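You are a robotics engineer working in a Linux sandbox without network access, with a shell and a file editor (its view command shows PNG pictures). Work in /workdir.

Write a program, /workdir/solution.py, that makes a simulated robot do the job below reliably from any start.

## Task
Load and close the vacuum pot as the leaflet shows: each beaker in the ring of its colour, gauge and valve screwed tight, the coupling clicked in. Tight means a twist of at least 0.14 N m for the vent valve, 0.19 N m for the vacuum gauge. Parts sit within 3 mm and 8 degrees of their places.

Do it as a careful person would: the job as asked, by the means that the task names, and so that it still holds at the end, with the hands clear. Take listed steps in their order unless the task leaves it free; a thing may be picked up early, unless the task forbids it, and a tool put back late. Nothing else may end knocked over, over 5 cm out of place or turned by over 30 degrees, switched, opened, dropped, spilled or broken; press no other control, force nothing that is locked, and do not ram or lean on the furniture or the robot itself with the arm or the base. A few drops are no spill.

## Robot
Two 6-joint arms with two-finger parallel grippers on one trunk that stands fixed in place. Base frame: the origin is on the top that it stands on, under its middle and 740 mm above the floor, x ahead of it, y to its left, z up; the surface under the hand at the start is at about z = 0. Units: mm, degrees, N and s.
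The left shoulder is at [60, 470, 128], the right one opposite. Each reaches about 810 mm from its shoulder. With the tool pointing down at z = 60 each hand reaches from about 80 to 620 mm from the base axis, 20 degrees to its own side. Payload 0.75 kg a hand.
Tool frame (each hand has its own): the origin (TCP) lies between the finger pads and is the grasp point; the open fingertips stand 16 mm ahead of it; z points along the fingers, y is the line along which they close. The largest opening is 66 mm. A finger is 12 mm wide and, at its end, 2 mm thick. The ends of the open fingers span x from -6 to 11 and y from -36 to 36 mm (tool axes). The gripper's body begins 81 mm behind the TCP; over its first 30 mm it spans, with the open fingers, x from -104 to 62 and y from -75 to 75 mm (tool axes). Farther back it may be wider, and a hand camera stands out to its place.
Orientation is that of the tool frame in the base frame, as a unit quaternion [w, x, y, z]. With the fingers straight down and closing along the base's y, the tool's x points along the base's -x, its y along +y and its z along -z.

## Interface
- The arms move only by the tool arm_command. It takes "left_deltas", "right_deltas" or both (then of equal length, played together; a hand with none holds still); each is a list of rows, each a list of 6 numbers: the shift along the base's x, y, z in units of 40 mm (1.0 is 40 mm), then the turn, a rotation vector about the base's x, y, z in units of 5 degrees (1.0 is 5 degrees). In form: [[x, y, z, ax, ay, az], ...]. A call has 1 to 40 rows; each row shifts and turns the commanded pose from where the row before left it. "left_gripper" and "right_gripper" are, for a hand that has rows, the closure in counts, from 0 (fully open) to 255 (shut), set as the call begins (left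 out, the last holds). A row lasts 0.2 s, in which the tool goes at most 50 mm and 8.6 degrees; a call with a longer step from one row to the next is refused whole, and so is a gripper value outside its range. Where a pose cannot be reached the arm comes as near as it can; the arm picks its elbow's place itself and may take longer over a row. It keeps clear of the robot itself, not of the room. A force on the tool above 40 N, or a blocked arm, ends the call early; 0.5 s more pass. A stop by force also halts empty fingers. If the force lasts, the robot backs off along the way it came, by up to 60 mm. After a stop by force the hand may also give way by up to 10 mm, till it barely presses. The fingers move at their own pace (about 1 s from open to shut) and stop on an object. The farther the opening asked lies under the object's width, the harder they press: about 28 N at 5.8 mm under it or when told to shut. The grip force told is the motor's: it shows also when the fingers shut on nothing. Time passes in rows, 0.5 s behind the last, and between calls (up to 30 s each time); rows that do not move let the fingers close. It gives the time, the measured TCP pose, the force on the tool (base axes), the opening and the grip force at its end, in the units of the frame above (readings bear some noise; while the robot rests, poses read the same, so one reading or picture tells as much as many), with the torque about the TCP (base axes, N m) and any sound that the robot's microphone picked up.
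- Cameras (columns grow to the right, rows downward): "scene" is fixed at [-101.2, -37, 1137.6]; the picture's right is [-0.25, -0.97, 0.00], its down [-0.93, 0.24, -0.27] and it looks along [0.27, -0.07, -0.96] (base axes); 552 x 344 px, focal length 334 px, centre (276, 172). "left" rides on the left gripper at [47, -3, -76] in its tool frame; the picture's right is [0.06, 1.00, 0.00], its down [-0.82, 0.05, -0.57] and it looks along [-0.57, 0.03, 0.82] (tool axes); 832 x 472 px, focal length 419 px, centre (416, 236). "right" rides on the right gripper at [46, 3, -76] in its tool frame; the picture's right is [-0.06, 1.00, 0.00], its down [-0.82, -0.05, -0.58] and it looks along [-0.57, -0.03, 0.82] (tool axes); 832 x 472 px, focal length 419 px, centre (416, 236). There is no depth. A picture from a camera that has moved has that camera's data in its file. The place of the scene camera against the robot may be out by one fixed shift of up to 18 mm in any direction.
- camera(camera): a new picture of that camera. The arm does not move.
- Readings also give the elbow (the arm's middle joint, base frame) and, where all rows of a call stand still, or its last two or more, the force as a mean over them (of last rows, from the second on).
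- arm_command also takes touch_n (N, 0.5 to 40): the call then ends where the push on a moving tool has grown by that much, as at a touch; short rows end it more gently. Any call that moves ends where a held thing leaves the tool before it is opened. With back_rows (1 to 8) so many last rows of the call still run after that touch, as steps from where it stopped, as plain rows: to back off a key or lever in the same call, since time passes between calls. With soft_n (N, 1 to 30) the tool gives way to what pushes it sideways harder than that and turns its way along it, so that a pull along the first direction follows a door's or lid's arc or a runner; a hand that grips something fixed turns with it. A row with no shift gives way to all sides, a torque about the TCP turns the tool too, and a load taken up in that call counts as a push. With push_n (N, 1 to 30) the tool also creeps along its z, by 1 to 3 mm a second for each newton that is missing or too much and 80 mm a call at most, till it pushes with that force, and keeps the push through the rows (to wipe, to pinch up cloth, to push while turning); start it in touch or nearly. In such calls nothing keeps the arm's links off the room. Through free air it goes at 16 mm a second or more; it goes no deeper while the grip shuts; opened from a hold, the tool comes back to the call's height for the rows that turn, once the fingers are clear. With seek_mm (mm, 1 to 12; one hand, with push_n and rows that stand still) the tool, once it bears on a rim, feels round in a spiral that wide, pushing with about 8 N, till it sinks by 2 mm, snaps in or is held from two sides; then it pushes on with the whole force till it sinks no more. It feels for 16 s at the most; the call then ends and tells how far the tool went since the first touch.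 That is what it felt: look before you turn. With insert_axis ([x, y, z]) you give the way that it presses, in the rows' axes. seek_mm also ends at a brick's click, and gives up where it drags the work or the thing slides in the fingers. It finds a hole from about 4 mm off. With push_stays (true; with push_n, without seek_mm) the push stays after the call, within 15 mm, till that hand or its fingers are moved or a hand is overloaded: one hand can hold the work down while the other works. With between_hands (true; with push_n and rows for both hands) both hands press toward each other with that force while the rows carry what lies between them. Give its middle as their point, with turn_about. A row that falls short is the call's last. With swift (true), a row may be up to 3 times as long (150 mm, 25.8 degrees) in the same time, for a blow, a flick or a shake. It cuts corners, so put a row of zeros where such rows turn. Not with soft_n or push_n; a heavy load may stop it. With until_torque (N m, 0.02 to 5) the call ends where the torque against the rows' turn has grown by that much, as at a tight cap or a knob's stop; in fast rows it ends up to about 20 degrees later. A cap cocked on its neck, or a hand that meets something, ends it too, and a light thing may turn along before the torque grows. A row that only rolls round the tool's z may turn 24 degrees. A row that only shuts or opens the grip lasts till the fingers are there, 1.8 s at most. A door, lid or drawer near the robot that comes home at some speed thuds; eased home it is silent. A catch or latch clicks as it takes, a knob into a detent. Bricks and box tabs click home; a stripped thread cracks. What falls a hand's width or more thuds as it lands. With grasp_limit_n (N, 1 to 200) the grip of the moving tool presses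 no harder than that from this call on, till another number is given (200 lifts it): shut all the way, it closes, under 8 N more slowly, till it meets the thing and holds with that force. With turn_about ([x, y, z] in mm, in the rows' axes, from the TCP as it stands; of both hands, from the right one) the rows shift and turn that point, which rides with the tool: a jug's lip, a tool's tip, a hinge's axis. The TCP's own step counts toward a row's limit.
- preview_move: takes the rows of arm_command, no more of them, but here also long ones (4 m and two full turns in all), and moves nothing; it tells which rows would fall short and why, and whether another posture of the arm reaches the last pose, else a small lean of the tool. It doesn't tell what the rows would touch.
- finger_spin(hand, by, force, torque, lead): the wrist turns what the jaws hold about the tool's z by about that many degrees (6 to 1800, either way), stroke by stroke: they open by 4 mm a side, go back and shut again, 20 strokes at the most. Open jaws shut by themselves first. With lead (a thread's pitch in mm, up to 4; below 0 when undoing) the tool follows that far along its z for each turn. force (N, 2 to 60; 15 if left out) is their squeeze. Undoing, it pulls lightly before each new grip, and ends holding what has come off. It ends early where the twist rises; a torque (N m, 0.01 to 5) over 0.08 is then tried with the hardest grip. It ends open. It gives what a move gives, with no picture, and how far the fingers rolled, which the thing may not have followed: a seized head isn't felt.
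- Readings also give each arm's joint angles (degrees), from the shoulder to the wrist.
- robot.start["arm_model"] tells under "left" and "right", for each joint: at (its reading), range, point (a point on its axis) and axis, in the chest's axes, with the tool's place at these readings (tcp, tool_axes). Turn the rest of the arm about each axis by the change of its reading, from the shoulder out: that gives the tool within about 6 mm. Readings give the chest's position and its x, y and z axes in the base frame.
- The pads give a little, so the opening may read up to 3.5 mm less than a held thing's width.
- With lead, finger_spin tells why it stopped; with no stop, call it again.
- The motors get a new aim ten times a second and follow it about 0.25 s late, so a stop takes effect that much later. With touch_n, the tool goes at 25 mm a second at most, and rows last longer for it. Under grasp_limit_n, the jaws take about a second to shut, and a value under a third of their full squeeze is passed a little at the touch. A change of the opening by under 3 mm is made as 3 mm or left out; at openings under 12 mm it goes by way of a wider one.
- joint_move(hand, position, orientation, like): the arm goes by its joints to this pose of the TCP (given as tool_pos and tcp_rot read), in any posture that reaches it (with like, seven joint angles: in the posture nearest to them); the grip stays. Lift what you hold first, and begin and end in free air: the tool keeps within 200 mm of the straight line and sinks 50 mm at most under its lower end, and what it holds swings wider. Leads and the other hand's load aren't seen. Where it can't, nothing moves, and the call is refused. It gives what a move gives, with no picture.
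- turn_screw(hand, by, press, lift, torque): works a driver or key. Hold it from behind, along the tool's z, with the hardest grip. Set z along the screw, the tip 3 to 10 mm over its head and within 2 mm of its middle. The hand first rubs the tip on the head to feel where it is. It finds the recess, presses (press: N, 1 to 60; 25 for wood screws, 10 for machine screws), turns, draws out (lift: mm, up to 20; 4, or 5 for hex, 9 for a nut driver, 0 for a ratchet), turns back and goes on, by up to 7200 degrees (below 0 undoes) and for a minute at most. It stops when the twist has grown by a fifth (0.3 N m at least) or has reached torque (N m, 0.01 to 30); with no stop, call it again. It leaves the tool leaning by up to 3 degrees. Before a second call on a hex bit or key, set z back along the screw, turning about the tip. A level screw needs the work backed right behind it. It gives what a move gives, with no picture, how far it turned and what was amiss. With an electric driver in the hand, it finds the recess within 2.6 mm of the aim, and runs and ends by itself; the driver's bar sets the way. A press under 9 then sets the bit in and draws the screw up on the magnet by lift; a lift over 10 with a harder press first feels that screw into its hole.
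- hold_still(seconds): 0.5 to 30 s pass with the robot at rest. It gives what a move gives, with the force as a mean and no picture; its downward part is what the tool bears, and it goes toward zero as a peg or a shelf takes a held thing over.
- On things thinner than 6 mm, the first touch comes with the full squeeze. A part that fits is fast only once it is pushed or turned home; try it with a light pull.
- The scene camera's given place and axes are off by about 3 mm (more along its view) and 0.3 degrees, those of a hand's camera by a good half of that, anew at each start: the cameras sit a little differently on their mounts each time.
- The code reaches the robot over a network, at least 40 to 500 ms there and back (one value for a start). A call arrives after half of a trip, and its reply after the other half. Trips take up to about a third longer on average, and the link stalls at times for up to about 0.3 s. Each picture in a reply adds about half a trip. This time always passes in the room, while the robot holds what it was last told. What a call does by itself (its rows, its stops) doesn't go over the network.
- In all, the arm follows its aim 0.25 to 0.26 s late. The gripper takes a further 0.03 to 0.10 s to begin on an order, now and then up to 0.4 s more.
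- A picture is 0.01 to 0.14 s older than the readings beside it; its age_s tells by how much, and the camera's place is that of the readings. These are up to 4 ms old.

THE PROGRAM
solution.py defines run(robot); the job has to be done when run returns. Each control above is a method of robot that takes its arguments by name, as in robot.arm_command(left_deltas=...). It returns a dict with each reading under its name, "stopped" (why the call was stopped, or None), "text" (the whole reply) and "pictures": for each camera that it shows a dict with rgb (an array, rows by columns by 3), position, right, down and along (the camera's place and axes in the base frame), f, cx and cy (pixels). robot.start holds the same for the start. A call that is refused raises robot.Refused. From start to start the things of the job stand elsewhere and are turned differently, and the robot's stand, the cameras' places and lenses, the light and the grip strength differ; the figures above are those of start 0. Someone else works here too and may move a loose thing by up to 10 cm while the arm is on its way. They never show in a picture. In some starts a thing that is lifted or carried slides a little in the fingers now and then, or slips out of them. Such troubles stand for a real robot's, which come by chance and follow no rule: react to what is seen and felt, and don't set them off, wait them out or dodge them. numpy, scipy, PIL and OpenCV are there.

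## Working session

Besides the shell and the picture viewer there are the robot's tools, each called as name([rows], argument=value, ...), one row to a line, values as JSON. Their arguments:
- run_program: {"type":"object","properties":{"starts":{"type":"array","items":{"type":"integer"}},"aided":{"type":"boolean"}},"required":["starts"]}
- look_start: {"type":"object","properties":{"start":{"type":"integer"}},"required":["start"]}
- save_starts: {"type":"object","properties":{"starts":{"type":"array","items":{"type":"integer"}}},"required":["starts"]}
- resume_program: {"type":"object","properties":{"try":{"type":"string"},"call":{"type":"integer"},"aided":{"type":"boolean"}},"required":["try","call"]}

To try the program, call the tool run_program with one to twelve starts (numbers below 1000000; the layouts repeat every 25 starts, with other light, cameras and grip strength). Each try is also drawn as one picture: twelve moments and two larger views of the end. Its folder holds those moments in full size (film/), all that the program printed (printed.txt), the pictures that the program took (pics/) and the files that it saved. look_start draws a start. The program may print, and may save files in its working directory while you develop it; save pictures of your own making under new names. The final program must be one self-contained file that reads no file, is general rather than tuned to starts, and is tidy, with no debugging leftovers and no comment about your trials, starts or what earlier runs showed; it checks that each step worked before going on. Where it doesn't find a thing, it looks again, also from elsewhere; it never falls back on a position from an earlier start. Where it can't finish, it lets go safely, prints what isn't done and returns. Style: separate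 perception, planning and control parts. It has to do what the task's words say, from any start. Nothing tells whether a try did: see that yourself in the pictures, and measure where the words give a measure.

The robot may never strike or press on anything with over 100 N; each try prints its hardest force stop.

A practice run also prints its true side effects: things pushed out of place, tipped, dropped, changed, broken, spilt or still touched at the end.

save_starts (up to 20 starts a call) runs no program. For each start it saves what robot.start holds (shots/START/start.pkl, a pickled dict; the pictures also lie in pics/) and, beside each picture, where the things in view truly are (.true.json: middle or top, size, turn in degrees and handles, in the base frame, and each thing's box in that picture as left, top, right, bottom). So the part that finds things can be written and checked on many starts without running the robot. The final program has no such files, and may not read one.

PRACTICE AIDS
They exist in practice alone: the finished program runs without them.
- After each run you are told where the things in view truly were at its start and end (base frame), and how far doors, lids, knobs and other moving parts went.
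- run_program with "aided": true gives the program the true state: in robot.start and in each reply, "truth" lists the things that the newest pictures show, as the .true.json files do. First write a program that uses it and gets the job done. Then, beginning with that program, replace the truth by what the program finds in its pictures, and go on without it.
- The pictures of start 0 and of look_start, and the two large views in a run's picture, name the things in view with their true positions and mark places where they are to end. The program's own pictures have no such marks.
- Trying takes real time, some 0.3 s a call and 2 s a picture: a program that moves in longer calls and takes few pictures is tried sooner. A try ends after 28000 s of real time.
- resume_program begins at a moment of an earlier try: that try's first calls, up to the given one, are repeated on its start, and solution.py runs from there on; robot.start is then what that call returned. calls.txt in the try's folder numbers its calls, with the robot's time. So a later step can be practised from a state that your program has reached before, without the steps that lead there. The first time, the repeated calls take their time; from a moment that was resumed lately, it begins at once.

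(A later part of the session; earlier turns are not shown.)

View /workdir/pics/m0.png

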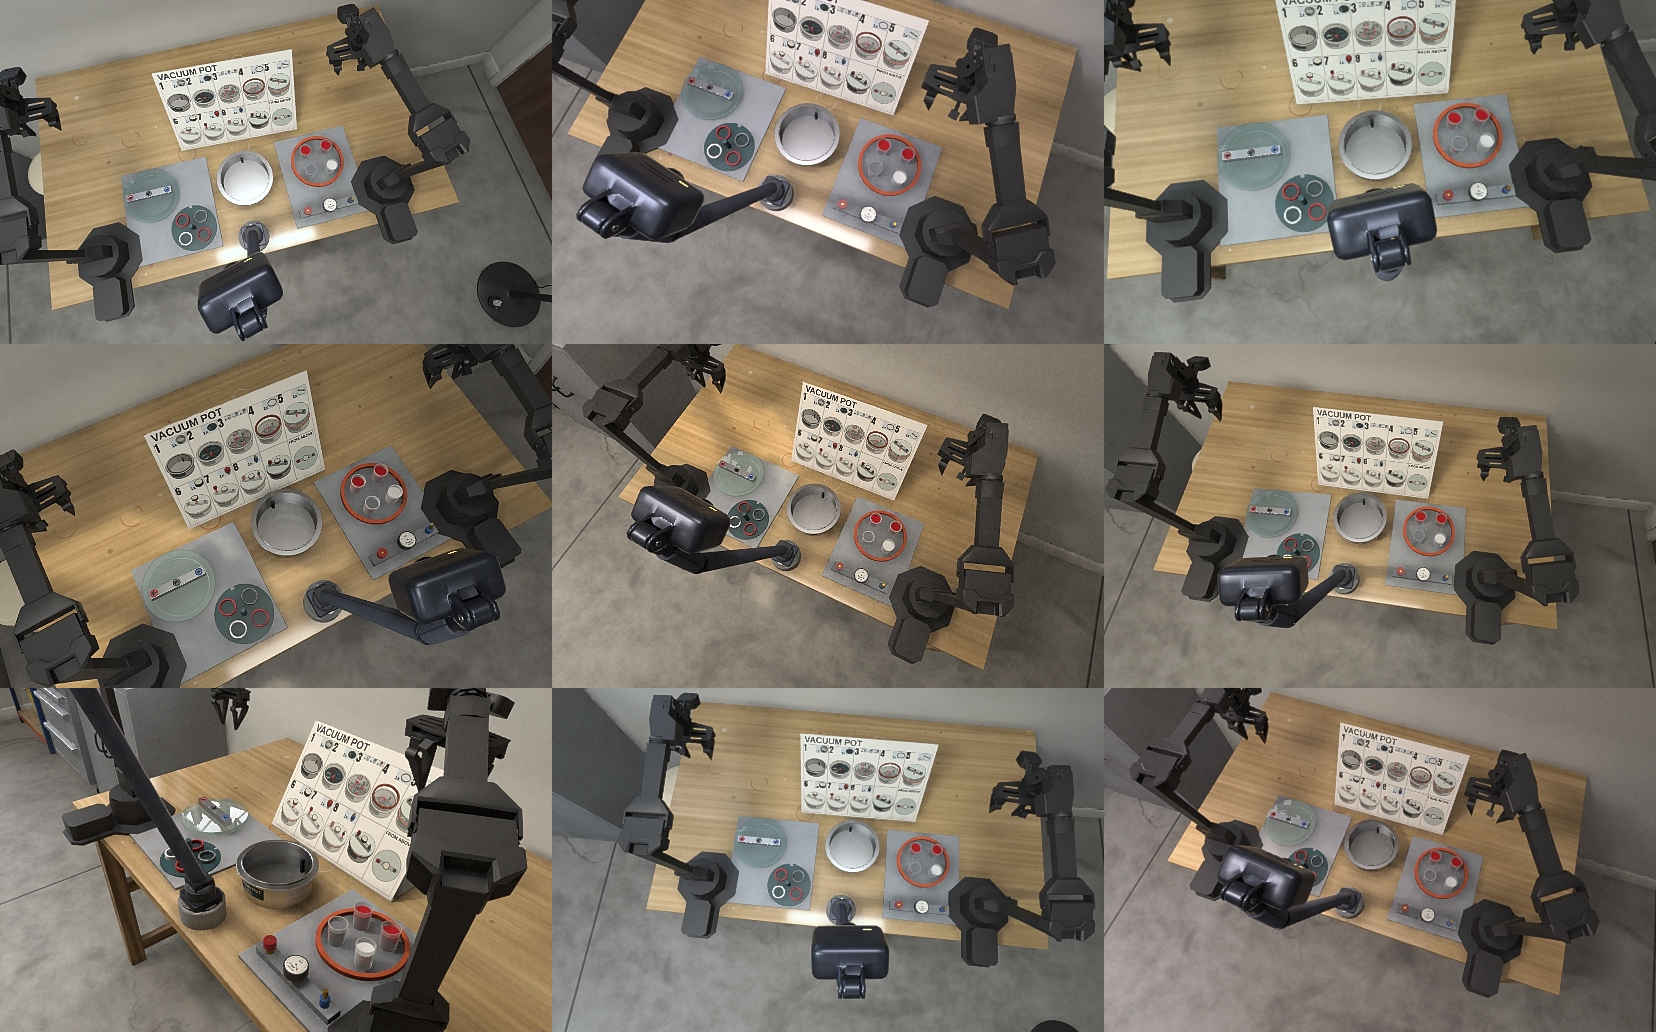

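View /workdir/pics/m1.png

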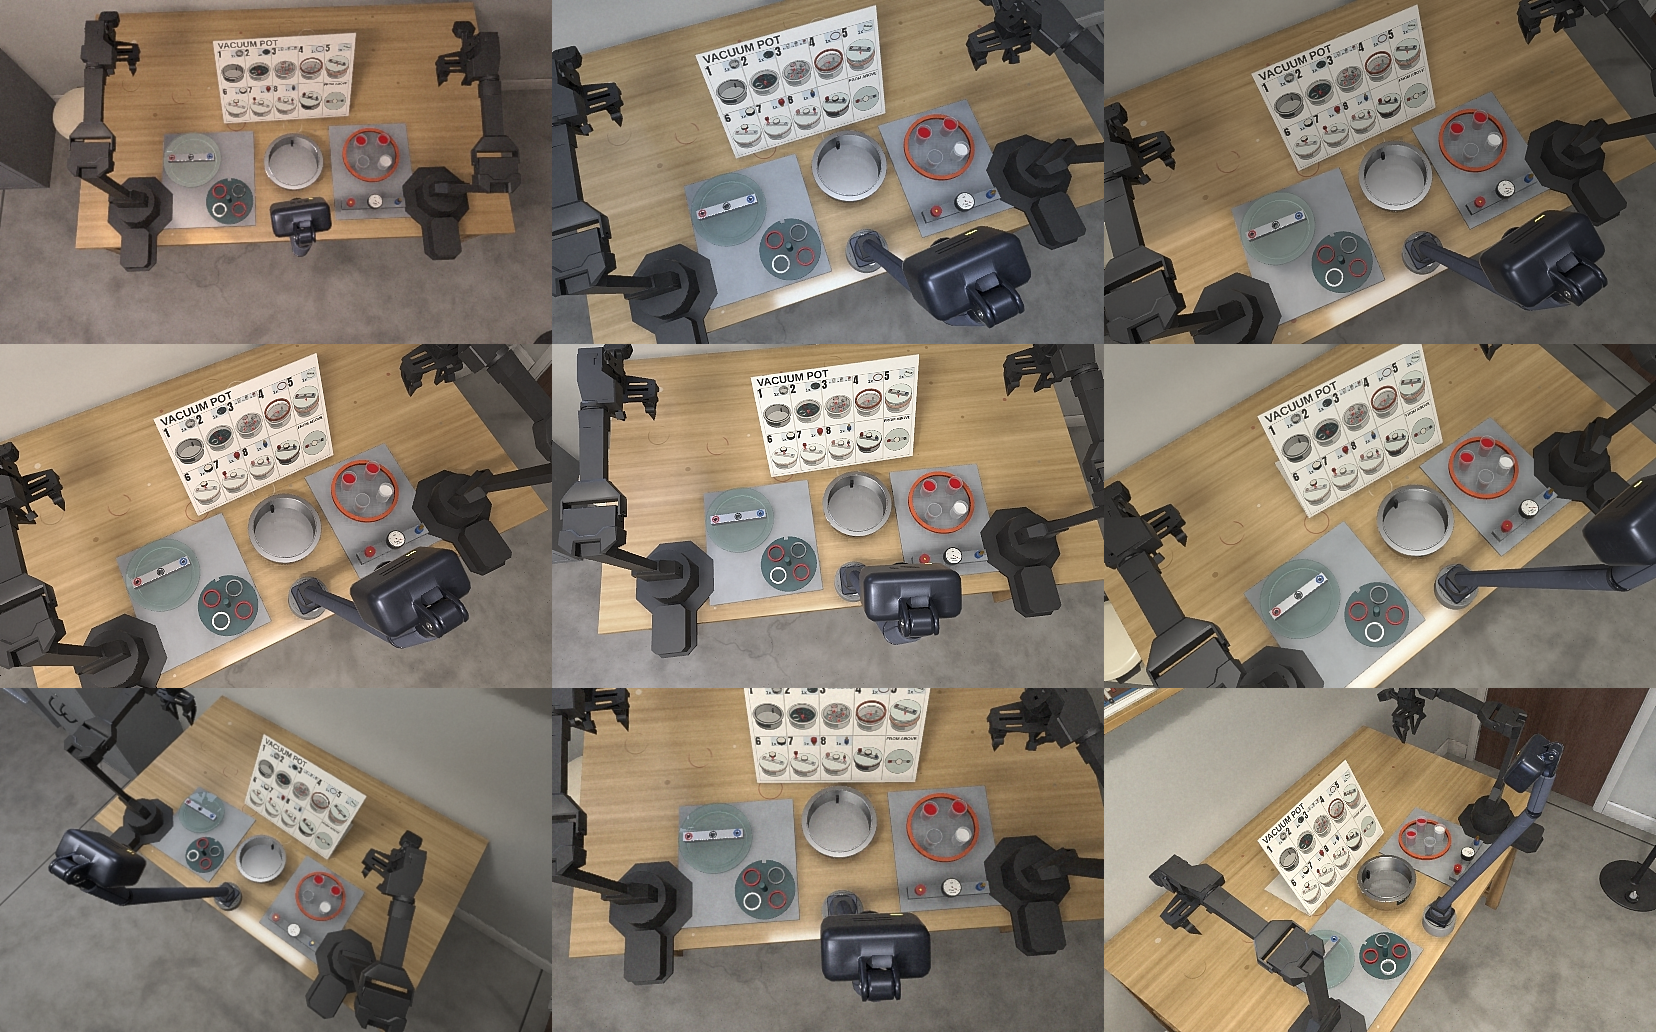

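View /workdir/pics/m2.png

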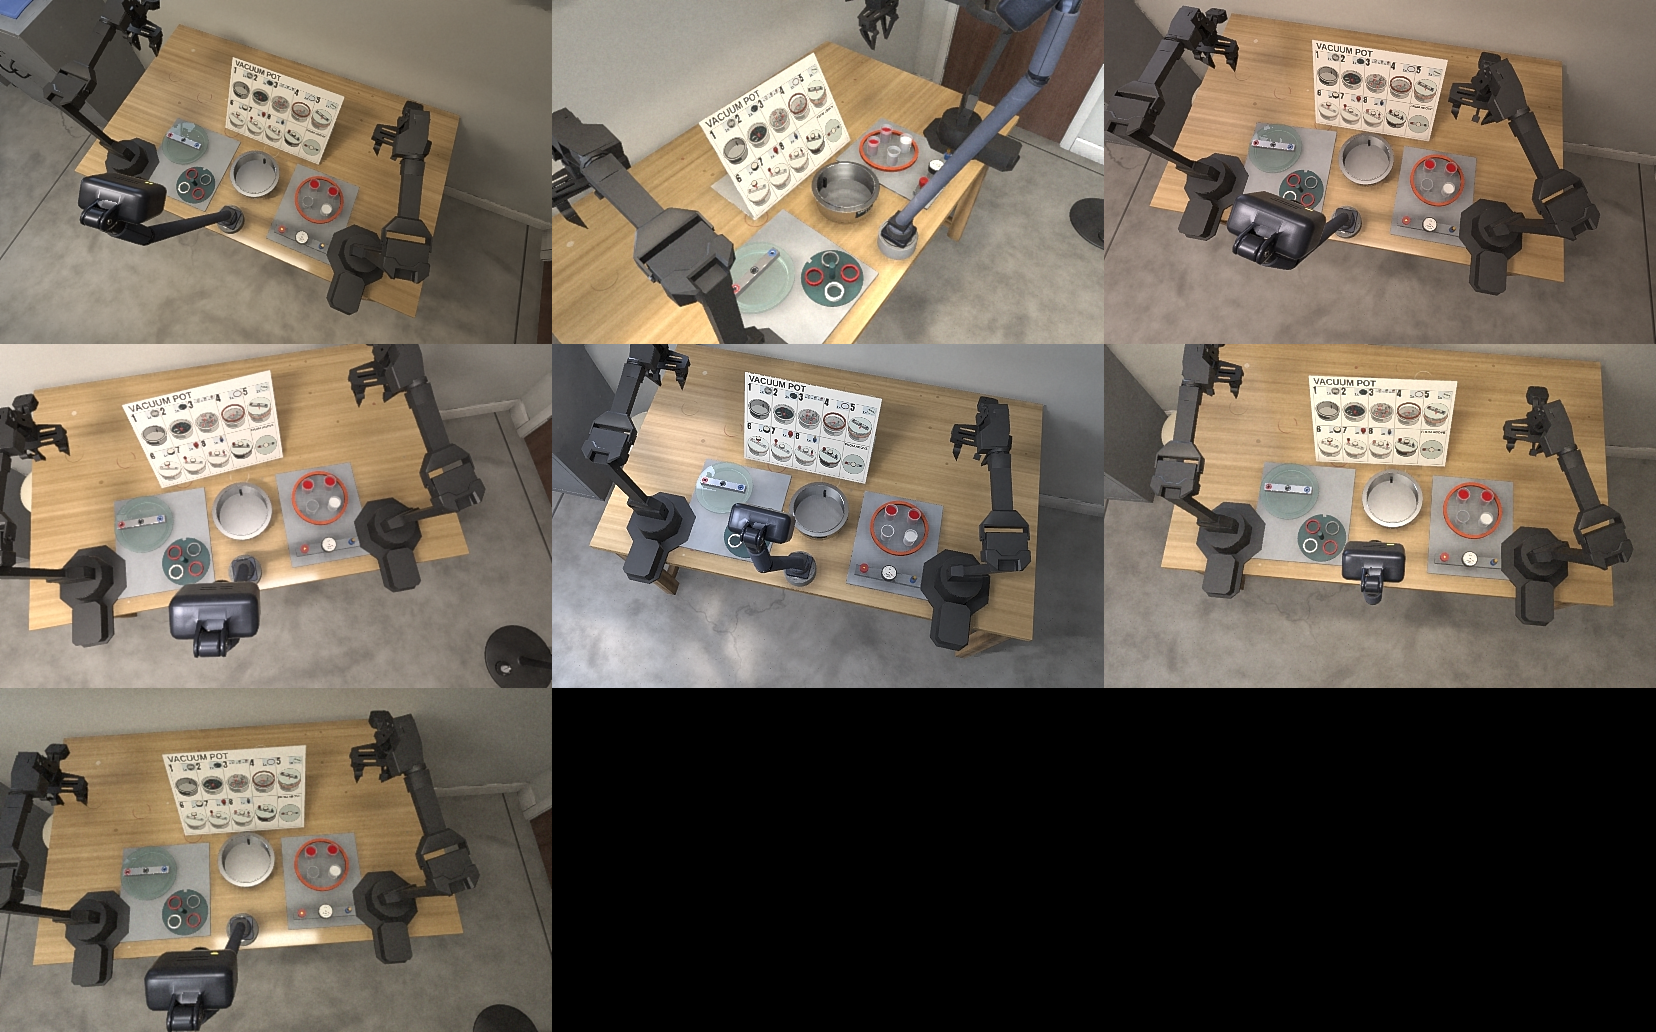

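```bash
mkdir -p /workdir/dev && cd /workdir && cat > dev/base.py <<'EOF'
import numpy as np, pickle, json
from scipy.spatial.transform import Rotation as Rot

def q2R(q): return Rot.from_quat([q[1],q[2],q[3],q[0]]).as_matrix()
def R2q(R):
    q=Rot.from_matrix(R).as_quat(); return [float(q[3]),float(q[0]),float(q[1]),float(q[2])]
def rv(v): return Rot.from_rotvec(np.radians(np.asarray(v,float))).as_matrix()
DOWN=np.diag([-1.,1.,-1.])
def down(yaw=0,pitch=0):
    # pitch>0: fingers lean outward along the heading
    return rv([0,0,yaw])@rv([0,-pitch,0])@DOWN
LOG=[]
class Arm:
    def __init__(s,robot,side):
        s.r=robot; s.side=side; s.take(robot.start); s.cp=s.p.copy(); s.cR=s.R.copy()
    def take(s,rep):
        s.rep=rep
        s.p=np.array(rep[s.side+'_tool_pos'],float); s.R=q2R(rep[s.side+'_tcp_rot'])
        s.f=np.array(rep[s.side+'_ft_force']); s.w=rep[s.side+'_gripper_width']
        s.j=rep[s.side+'_joint angles']
    def rows(s,p,R,step=40,astep=7):
        d=np.asarray(p,float)-s.cp; a=np.degrees(Rot.from_matrix(R@s.cR.T).as_rotvec())
        n=max(1,int(np.ceil(max(np.linalg.norm(d)/step,np.linalg.norm(a)/astep))))
        return [list(d/n/40)+list(a/n/5)]*n
    def go(s,p,R=None,step=40,astep=7,grip=None,still=0,**kw):
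        if R is None: R=s.cR
        rows=s.rows(p,R,step,astep)+[[0]*6]*still
        while rows:
            a={s.side+'_deltas':rows[:40]}; rows=rows[40:]
            if grip is not None: a[s.side+'_gripper']=grip
            rep=s.r.arm_command(**a,**kw); s.take(rep)
            if rep['stopped']: break
        s.cp=np.array(p,float); s.cR=R
        e=np.degrees(Rot.from_matrix(s.R@R.T).as_rotvec())
        print(s.side,'go',np.round(p,1),'err',np.round(s.p-p,1),np.round(e,1),'f',s.f,'w',s.w,'j',s.j,'t',rep['clock'],rep['stopped'],list(rep.get('pictures',{})))
        return rep
    def shot(s,name,cam=None):
        cam=cam or s.side
        rep=s.r.camera(camera=cam)
        pickle.dump(dict(rep=rep,last=s.rep),open(name+'.pkl','wb'))
        return rep
EOF
cat > dev/e1.py <<'EOF'
def run(robot):
    print(robot.start.keys())
    L=Arm(robot,'left'); R=Arm(robot,'right')
    rep=R.go([290,-300,300],down(0,20)); print(rep['text']); print(rep.keys())
    rep=R.go([330,-130,270],down(0,20)); rep=R.shot('a1'); print(rep['text'],rep.keys())
    R.go([400,-150,250],down(0,20)); R.shot('a2')
    R.go([400,-40,250],down(0,20)); R.shot('a3')
    R.go([400,70,250],down(0,20)); R.shot('a4')
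    R.go([330,70,170],down(0,20)); R.shot('a5')
    R.go([330,-40,170],down(0,20)); R.shot('a6')
    R.go([330,-150,170],down(0,20)); R.shot('a7')
    R.go([170,-90,170],down(70,0)); R.shot('b1')
    R.go([190,-40,110],down(70,0)); R.shot('b2')
    R.go([190,-40,170],down(70,0))
    R.go([180,-320,150],down(55,0)); R.shot('b3')
    R.go([40,-300,120],down(90,0)); R.shot('b4')
    L.go([210,340,130],down(-45,0)); L.shot('c1')
    L.go([80,230,130],down(-85,0)); L.shot('c2')
EOF
cat dev/base.py dev/e1.py > solution.py
```

```text
(no output)
```

run_program(starts=[0], aided=true)

```text
start 0: the program ran to its end; ended at 30 s after 28 calls; force stops 0; side effects: none; picture: runs/004_start0/film.png
truly, at the start (base frame, mm): vacuum pot middle [191.0, -17.0, 37.0], turned -93.0 degrees; beaker carrier middle [80.0, 186.0, 37.0], turned -91.0 degrees; red resin beaker middle [236.0, -311.0, 34.0], turned -90.0 degrees; red resin beaker middle [236.0, -239.0, 34.0], turned -90.0 degrees; grey resin beaker middle [164.0, -239.0, 34.0], turned -90.0 degrees; white resin beaker middle [164.0, -311.0, 34.0], turned -90.0 degrees; sealing ring middle [200.0, -275.0, 14.0], turned -90.0 degrees; acrylic lid middle [220.0, 302.0, 30.0], turned -91.0 degrees; vacuum gauge middle [35.0, -265.0, 36.0], turned -90.0 degrees; vent valve middle [35.0, -190.0, 36.0], turned -90.0 degrees; hose coupling middle [35.0, -340.0, 37.0], turned -90.0 degrees; beaker board middle [150.0, -275.0, 13.0], turned -90.0 degrees; vacuum pot leaflet middle [445.0, -35.0, 133.0], turned -93.0 degrees; vacuum lid board middle [159.0, 253.0, 4.0], turned -91.0 degrees
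truly, at the end (base frame, mm): vacuum pot middle [191.0, -17.0, 37.0], turned -93.0 degrees; beaker carrier middle [80.0, 186.0, 37.0], turned -91.0 degrees; red resin beaker middle [236.0, -311.0, 34.0], turned -90.0 degrees; red resin beaker middle [236.0, -239.0, 34.0], turned -90.0 degrees; grey resin beaker middle [164.0, -239.0, 34.0], turned -90.0 degrees; white resin beaker middle [164.0, -311.0, 34.0], turned -90.0 degrees; sealing ring middle [200.0, -275.0, 14.0], turned -90.0 degrees; acrylic lid middle [220.0, 302.0, 30.0], turned -91.0 degrees; vacuum gauge middle [35.0, -265.0, 36.0], turned -90.0 degrees; vent valve middle [35.0, -190.0, 36.0], turned -90.0 degrees; hose coupling middle [35.0, -340.0, 37.0], turned -90.0 degrees; vacuum lid board middle [159.0, 253.0, 4.0], turned -91.0 degrees; beaker board middle [150.0, -275.0, 13.0], turned -90.0 degrees; vacuum pot leaflet middle [445.0, -35.0, 133.0], turned -93.0 degrees
left_ft_torque', 'left_gripper_width', 'left_finger_force', 'left_joint angles', 'left_elbow', 'right_tool_pos', 'right_tcp_rot', 'right_ft_force', 'right_ft_torque', 'right_gripper_width', 'right_finger_force', 'right_joint angles', 'right_elbow', "right joints allow a turn about the tool's z of", 'chest position', 'chest axes', 'truth', 'pictures'])
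right go [ 330 -130  270] err [-2.9 -2.1  0.2] [-0.2 -0.2  0.1] f [ -5.4 -10.3  -6.9] w 66.0 j [59.7, 6.9, 0.0, 75.6, -17.5, 87.3, 58.7] t 3.0 None []
taken dict_keys(['stopped', 'text', 'taken', 'truth', 'pictures'])
right go [ 400 -150  250] err [-5.1 -0.2  0.5] [-0.7 -0.  -0. ] f [ -7.9 -10.   -6. ] w 66.0 j [50.4, 11.7, 0.0, 72.9, -15.8, 83.2, 50.5] t 4.6 None []
right go [400 -40 250] err [-2.7 -1.6 -2.8] [-0.5 -0.1  0.3] f [-10.7 -17.9  -9.9] w 66.0 j [58.0, 35.6, 0.0, 35.4, -17.3, 98.0, 53.6] t 6.4 None []
right go [400  70 250] err [ -1.3 -93.3  -3.6] [-0.3 -0.2 -0.1] f [-3.7 -7.2 -1.8] w 66.0 j [58.9, 46.8, 0.0, 14.5, -18.2, 107.3, 51.7] t 7.9 None []
right go [330  70 170] err [ -2.  -94.1 -18.4] [-2.3  0.5 -0.2] f [ 8.3 19.7  1.8] w 66.0 j [66.0, 28.9, 0.0, 65.4, -18.8, 80.2, 68.0] t 10.0 None []
right go [330 -40 170] err [ -0.8 -91.9  -9.2] [-1.6  0.3 -0.1] f [ 6.2 11.5  1.9] w 66.0 j [59.5, 9.0, 0.0, 93.7, -18.9, 69.5, 64.8] t 11.8 None []
right go [ 330 -150  170] err [ -1.6 -92.9  -3.6] [-1.1  0.3 -0.1] f [7.  8.8 1.7] w 66.0 j [48.9, -8.1, 0.0, 113.4, -17.3, 63.4, 54.9] t 13.6 None []
right go [170 -90 170] err [ -2.  -98.1   2.4] [ 0.5  0.1 -0.6] f [-3.4 -8.8 -5.2] w 66.0 j [68.9, -10.0, 0.0, 111.8, 0.3, 77.7, -0.7] t 16.9 None []
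right go [190 -40 110] err [ -4.7 -98.1   1.8] [0.1 0.3 0. ] f [-3.9 -9.1 -1.9] w 66.0 j [69.1, 3.4, 0.0, 108.6, 0.3, 68.2, -1.0] t 18.6 None []
right go [190 -40 170] err [ -2.1 -94.2 -10.9] [-1.3  0.8 -0.1] f [ 0.3  1.  -6.7] w 66.0 j [69.0, 2.4, 0.0, 100.4, 0.3, 78.7, -1.1] t 20.2 None []
right go [ 180 -320  150] err [  1.6 -93.2   4.6] [0.7 0.2 0. ] f [7.2 4.5 2.2] w 66.0 j [24.0, -43.7, 0.0, 139.8, 0.7, 83.9, -31.2] t 22.7 None []
right go [  40 -300  120] err [  0.  -96.4   8.4] [ 1.3  0.6 -0.6] f [-0.3 -5.8  5.5] w 66.0 j [104.3, -59.6, 0.0, 150.2, 0.3, 88.0, 14.8] t 24.9 None []
left go [210 340 130] err [0.8 1.3 2.5] [0.4 0.3 0.2] f [ 7.4 -6.   2.6] w 66.0 j [40.5, -27.6, 0.0, 134.9, 0.0, 73.2, -4.4] t 27.4 None []
left go [ 80 230 130] err [0.5 4.5 1.5] [-0.2  0.2  0.4] f [-1.4  9.8 -2.1] w 66.0 j [84.9, -20.1, 0.0, 129.4, 0.2, 70.6, 0.2] t 29.8 None []
```

```bash
cd /workdir/runs/004_start0; ls . pics film; head -c 2500 printed.txt; cat calls.txt | cut -c1-250 | head -20
```

```text
.:
a1.pkl
a2.pkl
a3.pkl
a4.pkl
a5.pkl
a6.pkl
a7.pkl
b1.pkl
b2.pkl
b3.pkl
b4.pkl
c1.pkl
c2.pkl
calls.txt
film
film.png
pics
printed.txt
solution.py

film:
00_0s.png
01_6s.png
02_6s.png
03_12s.png
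04_12s.png
05_17s.png
06_17s.png
07_23s.png
08_23s.png
09_28s.png
10_28s.png
11_30s.png

pics:
000_left.json
000_left.png
000_right.json
000_right.png
000_scene.json
000_scene.png
003_right.json
003_right.png
005_right.json
005_right.png
008_right.json
008_right.png
010_right.json
010_right.png
012_right.json
012_right.png
015_right.json
015_right.png
017_right.json
017_right.png
020_right.json
020_right.png
022_right.json
022_right.png
026_right.json
026_right.png
028_right.json
028_right.png
030_left.json
030_left.png
033_left.json
033_left.png
dict_keys(['stopped', 'text', 'clock', 'left_tool_pos', 'left_tcp_rot', 'left_ft_force', 'left_ft_torque', 'left_gripper_width', 'left_finger_force', 'left_joint angles', 'left_elbow', 'right_tool_pos', 'right_tcp_rot', 'right_ft_force', 'right_ft_torque', 'right_gripper_width', 'right_finger_force', 'right_joint angles', 'right_elbow', 'chest position', 'chest axes', 'truth', 'pictures', 'arm_model'])
right go [ 290 -300  300] err [ 1.8  0.9 -2.6] [-0.4  0.8 -0.3] f [5.9 6.7 7.5] w 66.0 j [46.1, -21.5, 0.0, 100.5, -14.0, 87.9, 45.2] t 1.3 None []
clock: 1.3
left_tool_pos: [396.5, 469.9, 290.2]
left_tcp_rot: [-0.005, -0.002, 1.0, 0.0]
left_ft_force: [2.4, -0.3, 2.6]
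left_ft_torque: [0.1, 0.12, 0.04]
left_gripper_width: 66.0
left_finger_force: 0.1
left_joint angles: [0.0, -2.8, 0.0, 81.4, 0.0, 102.1, 0.2]
left_elbow: [105.0, 470.1, 431.0]
right_tool_pos: [291.8, -299.1, 297.4]
right_tcp_rot: [0.167, 0.002, 0.986, -0.004]
right_ft_force: [5.9, 6.7, 7.5]
right_ft_torque: [-0.13, 0.25, -0.06]
right_gripper_width: 66.0
right_finger_force: 0.0
right_joint angles: [46.1, -21.5, 0.0, 100.5, -14.0, 87.9, 45.2]
right_elbow: [22.0, -509.0, 428.8]
right joints allow a turn about the tool's z of: [130.0, -220.0]
chest position: [-0.1, -0.1, 128.1]
chest axes: [[1.0, 0.0, 0.0], [0.0, 1.0, 0.0], [0.0, 0.0, 1.0]]
dict_keys(['stopped', 'text', 'clock', 'left_tool_pos', 'left_tcp_rot', 'left_ft_force', 'left_ft_torque', 'left_gripper_width', 'left_finger_force', 'left_joint angles', 'left_elbow', 'right_tool_pos', 'right_tcp_rot', 'right_ft_force', 'right_ft_torque', 'right_gripper_width', 'right_finger_force', 'right_joint angles', 'right_elbow', "right joints allow a turn about the tool's z of", 'chest position', 'chest axes', 'truth', 'pictures'])
right go [ 330 -130  270] err [-2.9 -2.1  0.2] [-0.2 -0.2  0.1] f [ -5.4 -10.3  -6.9] w 66.0 j [59.7, 6.9, 0.0, 75.6, -17.5, 87.3, 58.7] t 3.0 None []
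taken dict_keys(['stopped', 'text', 'taken', 'truth', 'pictures'])
right go [ 400 -150  250] err [-5.1 -0.2  0.5] [-0.7 -0.  -0. ] f [ -7.9 -10.   -6. ] w 66.0 j [50.4, 11.7, 0.0, 72.9, -15.8, 83.2, 50.5] t 4.6 None []
right go [400 -40 250] err [-2.7 -1.6 -2.8] [-0.5 -0.1  0.3] f [-10.7 -17.9  -9.9] w 66.0 j [58.0, 35.6, 0.0, 35.4, -17.3, 98.0, 53.6] t 6.4 None []
right go [400  70 250] err [ -1.3 -93.3  -3.6] [-0.3 -0.2 -0.1] f [-3.7 -7.2 -1.8] w 66.0 j [58.9, 46.8, 0.0, 14.5, -18.2, 107.3, 51.7] t 7.9 None []
right go [330  70 170] err [ -2.  -94.1 -18.4] [-2.3  0.5 -0.2] f [ 1 1.3 s arm_command
2 3.0 s arm_command
3 3.3 s camera
4 4.6 s arm_command
5 4.8 s camera
6 6.4 s arm_command
7 6.6 s camera
8 7.9 s arm_command
9 8.2 s camera
10 10.0 s arm_command
11 10.2 s camera
12 11.8 s arm_command
13 12.1 s camera
14 13.6 s arm_command
15 13.8 s camera
16 16.9 s arm_command
17 17.1 s camera
18 18.6 s arm_command
19 18.9 s camera
20 20.2 s arm_command
```

View /workdir/runs/004_start0/film.png

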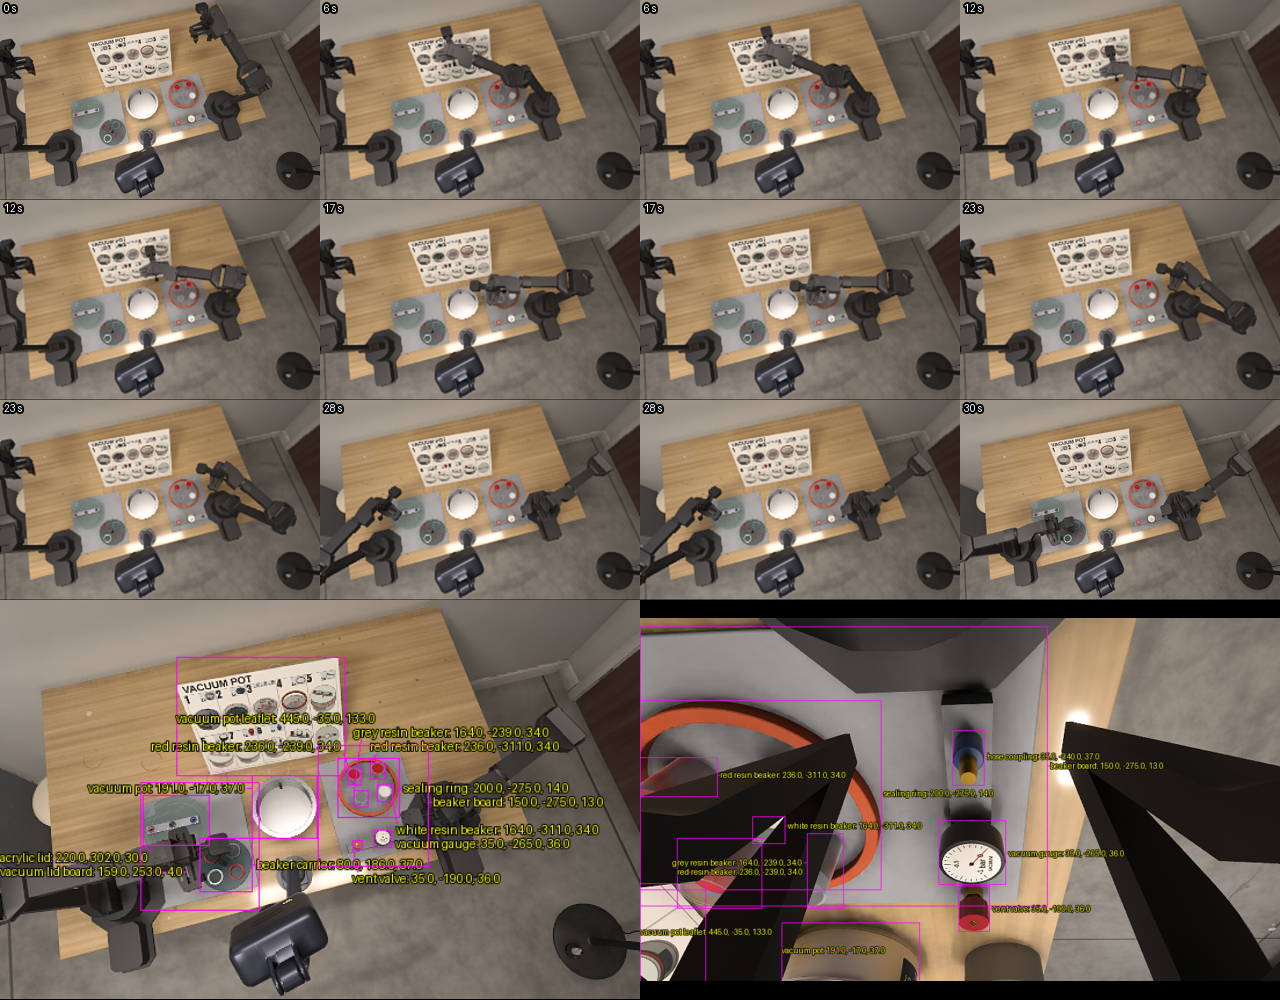

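```bash
cd /workdir; cat > dev/mos.py <<'EOF'
import sys,pickle,numpy as np
from PIL import Image, ImageDraw
def load(f):
    if f.endswith('.pkl'):
        d=pickle.load(open(f,'rb')); p=d['rep']['pictures'] if 'rep' in d else {'x':d}
        return list(p.values())[0]['rgb']
    return np.array(Image.open(f).convert('RGB'))
if __name__=='__main__':
    out,cols,sc=sys.argv[1],int(sys.argv[2]),float(sys.argv[3])
    ims=[]
    for f in sys.argv[4:]:
        im=Image.fromarray(load(f))
        if im.size==(832,472): im=im.rotate(180)
        im=im.resize((int(832*sc),int(472*sc)),Image.LANCZOS)
        ImageDraw.Draw(im).text((3,3),f.split('/')[-1],fill=(255,255,0))
        ims.append(np.array(im))
    while len(ims)%cols: ims.append(np.zeros_like(ims[0]))
    Image.fromarray(np.vstack([np.hstack(ims[i:i+cols]) for i in range(0,len(ims),cols)])).save(out)
EOF
cd runs/004_start0; python3 ../../dev/mos.py ../../pics/v.png 2 1 a1.pkl a2.pkl a3.pkl a4.pkl a5.pkl a6.pkl
```

```text
(no output)
```

View /workdir/pics/v.png

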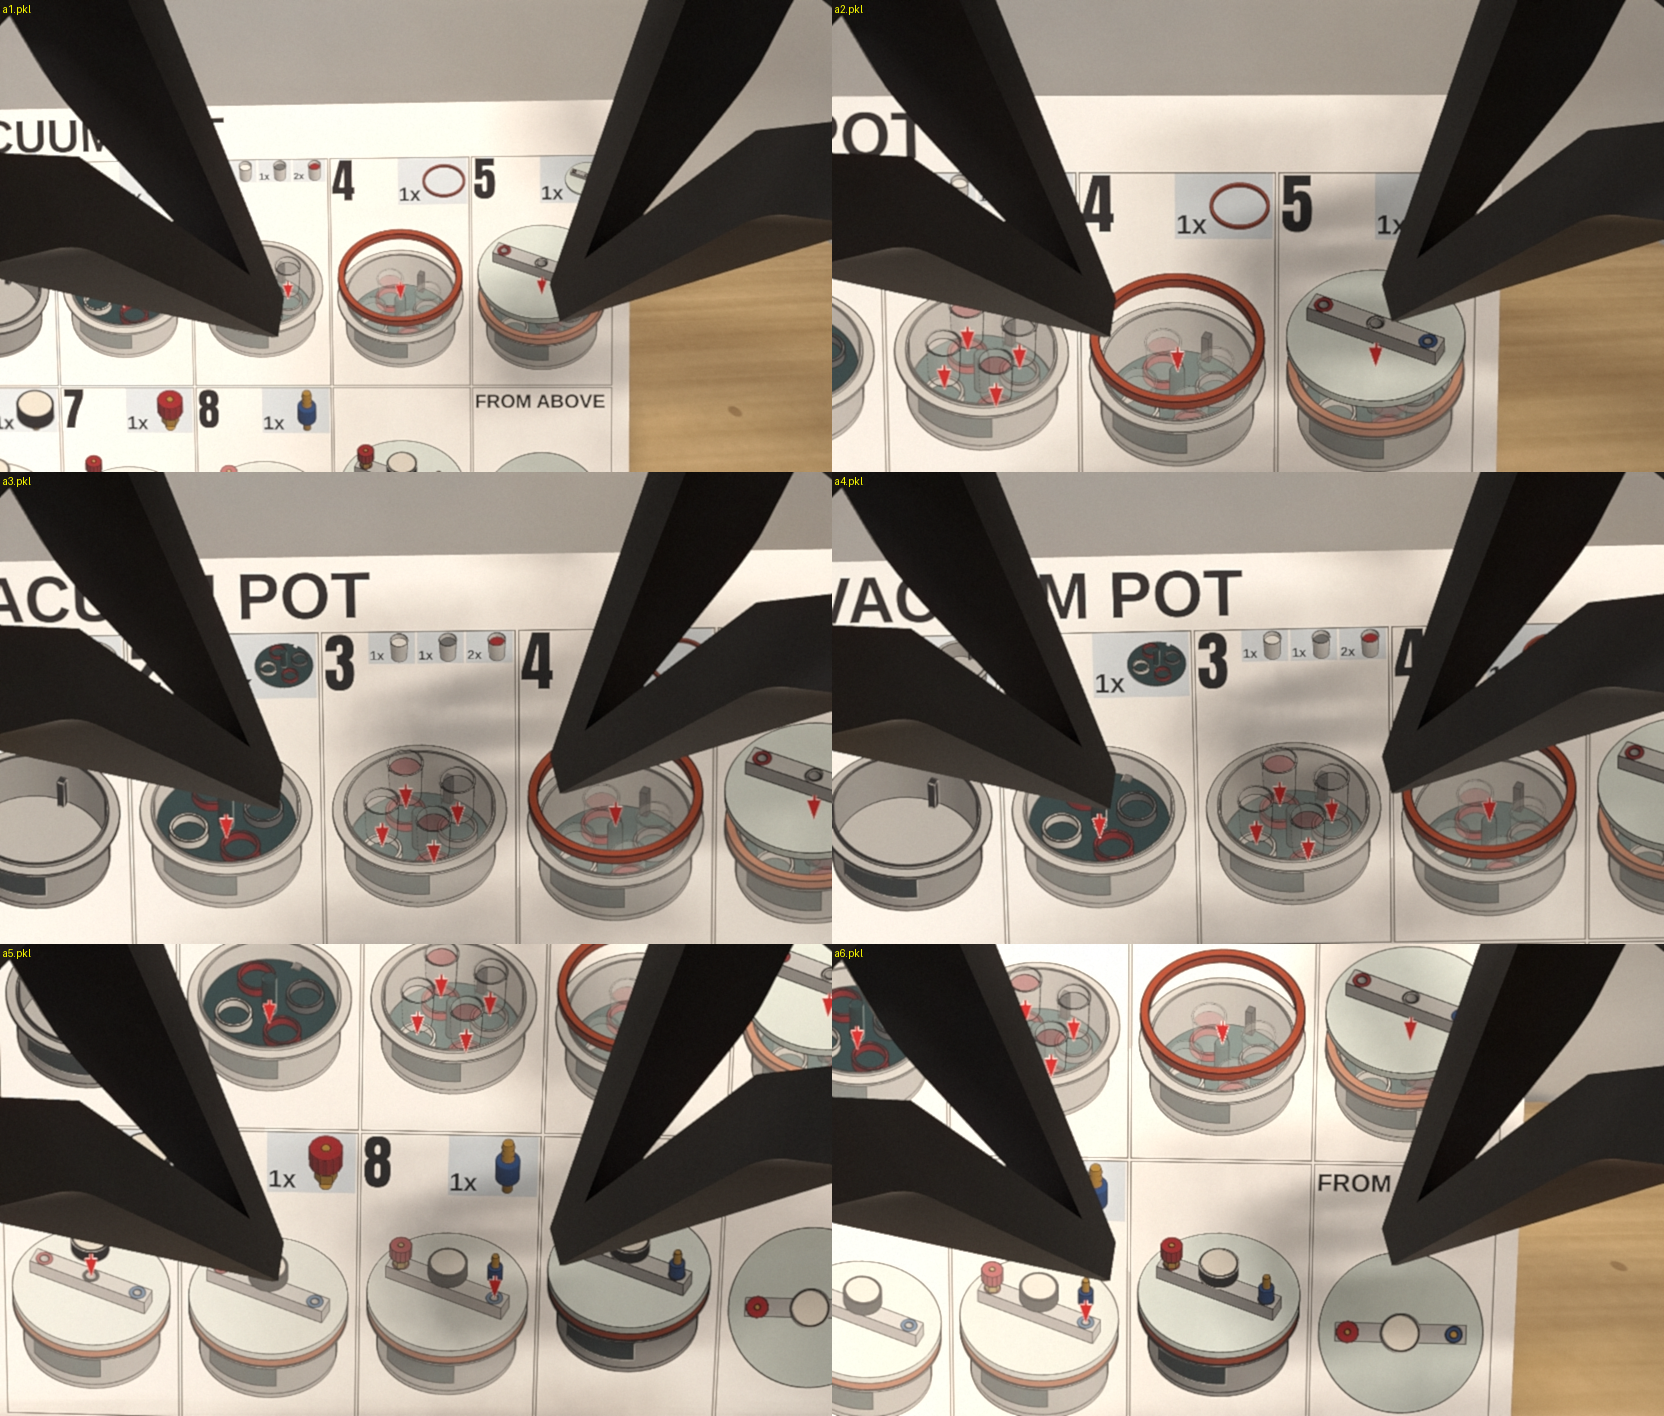

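```bash
cd /workdir/runs/004_start0; python3 ../../dev/mos.py ../../pics/v.png 2 1 b1.pkl b2.pkl b3.pkl b4.pkl c1.pkl c2.pkl; python3 -c "
import pickle
d=pickle.load(open('c1.pkl','rb'))
print(d['rep']['truth'])
print({k:v for k,v in d['rep']['pictures']['left'].items() if k!='rgb'})
print(d['last']['text'])
"
```

```text
[{'name': 'vacuum pot', 'centre': [191.0, -17.0, 37.0], 'size': [186.0, 186.0, 74.0], 'yaw': -93.0, 'tilt': 0, 'foot_top_z': [0.0, 74.0]}, {'name': 'beaker carrier', 'centre': [80.0, 186.0, 37.0], 'size': [151.0, 151.0, 58.0], 'yaw': -91.0, 'tilt': 0, 'foot_top_z': [8.0, 66.0]}, {'name': 'red resin beaker', 'centre': [236.0, -311.0, 34.0], 'size': [36.0, 38.0, 52.0], 'yaw': -90.0, 'tilt': 0, 'foot_top_z': [8.0, 60.0]}, {'name': 'red resin beaker', 'centre': [236.0, -239.0, 34.0], 'size': [36.0, 38.0, 52.0], 'yaw': -90.0, 'tilt': 0, 'foot_top_z': [8.0, 60.0]}, {'name': 'grey resin beaker', 'centre': [164.0, -239.0, 34.0], 'size': [36.0, 38.0, 52.0], 'yaw': -90.0, 'tilt': 0, 'foot_top_z': [8.0, 60.0]}, {'name': 'white resin beaker', 'centre': [164.0, -311.0, 34.0], 'size': [36.0, 38.0, 52.0], 'yaw': -90.0, 'tilt': 0, 'foot_top_z': [8.0, 60.0]}, {'name': 'sealing ring', 'centre': [200.0, -275.0, 14.0], 'size': [184.0, 184.0, 12.0], 'yaw': -90.0, 'tilt': 0, 'foot_top_z': [8.0, 20.0]}, {'name': 'acrylic lid', 'centre': [220.0, 302.0, 30.0], 'size': [186.0, 186.0, 44.0], 'yaw': -91.0, 'tilt': 0, 'foot_top_z': [8.0, 52.0]}, {'name': 'vacuum gauge', 'centre': [35.0, -265.0, 36.0], 'size': [46.0, 46.0, 42.0], 'yaw': -90.0, 'tilt': 0, 'foot_top_z': [15.0, 57.0]}, {'name': 'vent valve', 'centre': [35.0, -190.0, 36.0], 'size': [26.0, 26.0, 42.0], 'yaw': -90.0, 'tilt': 0, 'foot_top_z': [15.0, 57.0]}, {'name': 'hose coupling', 'centre': [35.0, -340.0, 37.0], 'size':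 [18.0, 18.0, 52.0], 'yaw': -90.0, 'tilt': 0, 'foot_top_z': [11.0, 63.0]}, {'name': 'vacuum lid board', 'centre': [159.0, 253.0, 4.0], 'size': [300.0, 320.0, 8.0], 'yaw': -91.0, 'tilt': 0, 'foot_top_z': [0.0, 8.0]}, {'name': 'beaker board', 'centre': [150.0, -275.0, 13.0], 'size': [260.0, 320.0, 25.0], 'yaw': -90.0, 'tilt': 0, 'foot_top_z': [0.0, 25.0]}, {'name': 'vacuum pot leaflet', 'centre': [445.0, -35.0, 133.0], 'size': [420.0, 193.0, 265.0], 'yaw': -93.0, 'tilt': 0, 'foot_top_z': [0.0, 265.0]}]
{'position': array([175.8, 372.2, 208.2]), 'right': array([ 6.642e-01,  7.476e-01, -3.000e-04]), 'down': array([ 0.6156, -0.5467,  0.5677]), 'along': array([ 0.4242, -0.3771, -0.8233]), 'f': 418.7, 'cx': 416.0, 'cy': 236.0, 'age_s': 0.028}
clock: 27.4
left_tool_pos: [210.8, 341.3, 132.5]
left_tcp_rot: [-0.004, 0.381, 0.925, 0.002]
left_ft_force: [7.4, -6.0, 2.6]
left_ft_torque: [0.22, 0.1, -0.02]
left_gripper_width: 66.0
left_finger_force: 0.1
left_joint angles: [40.5, -27.6, 0.0, 134.9, 0.0, 73.2, -4.4]
left_elbow: [-6.2, 526.1, 421.1]
right_tool_pos: [39.1, -396.5, 127.6]
right_tcp_rot: [-0.004, 0.707, -0.707, -0.011]
right_ft_force: [3.5, -5.5, 4.3]
right_ft_torque: [-0.3, -0.03, 0.02]
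right_gripper_width: 66.0
right_finger_force: 0.0
right_joint angles: [105.2, -59.5, 0.0, 150.3, 0.3, 87.9, 15.1]
right_elbow: [120.0, -690.2, 332.0]
left joints allow a turn about the tool's z of: [170.0, -180.0]
chest position: [-0.1, -0.1, 128.1]
chest axes: [[1.0, 0.0, 0.0], [0.0, 1.0, 0.0], [0.0, 0.0, 1.0]]
```

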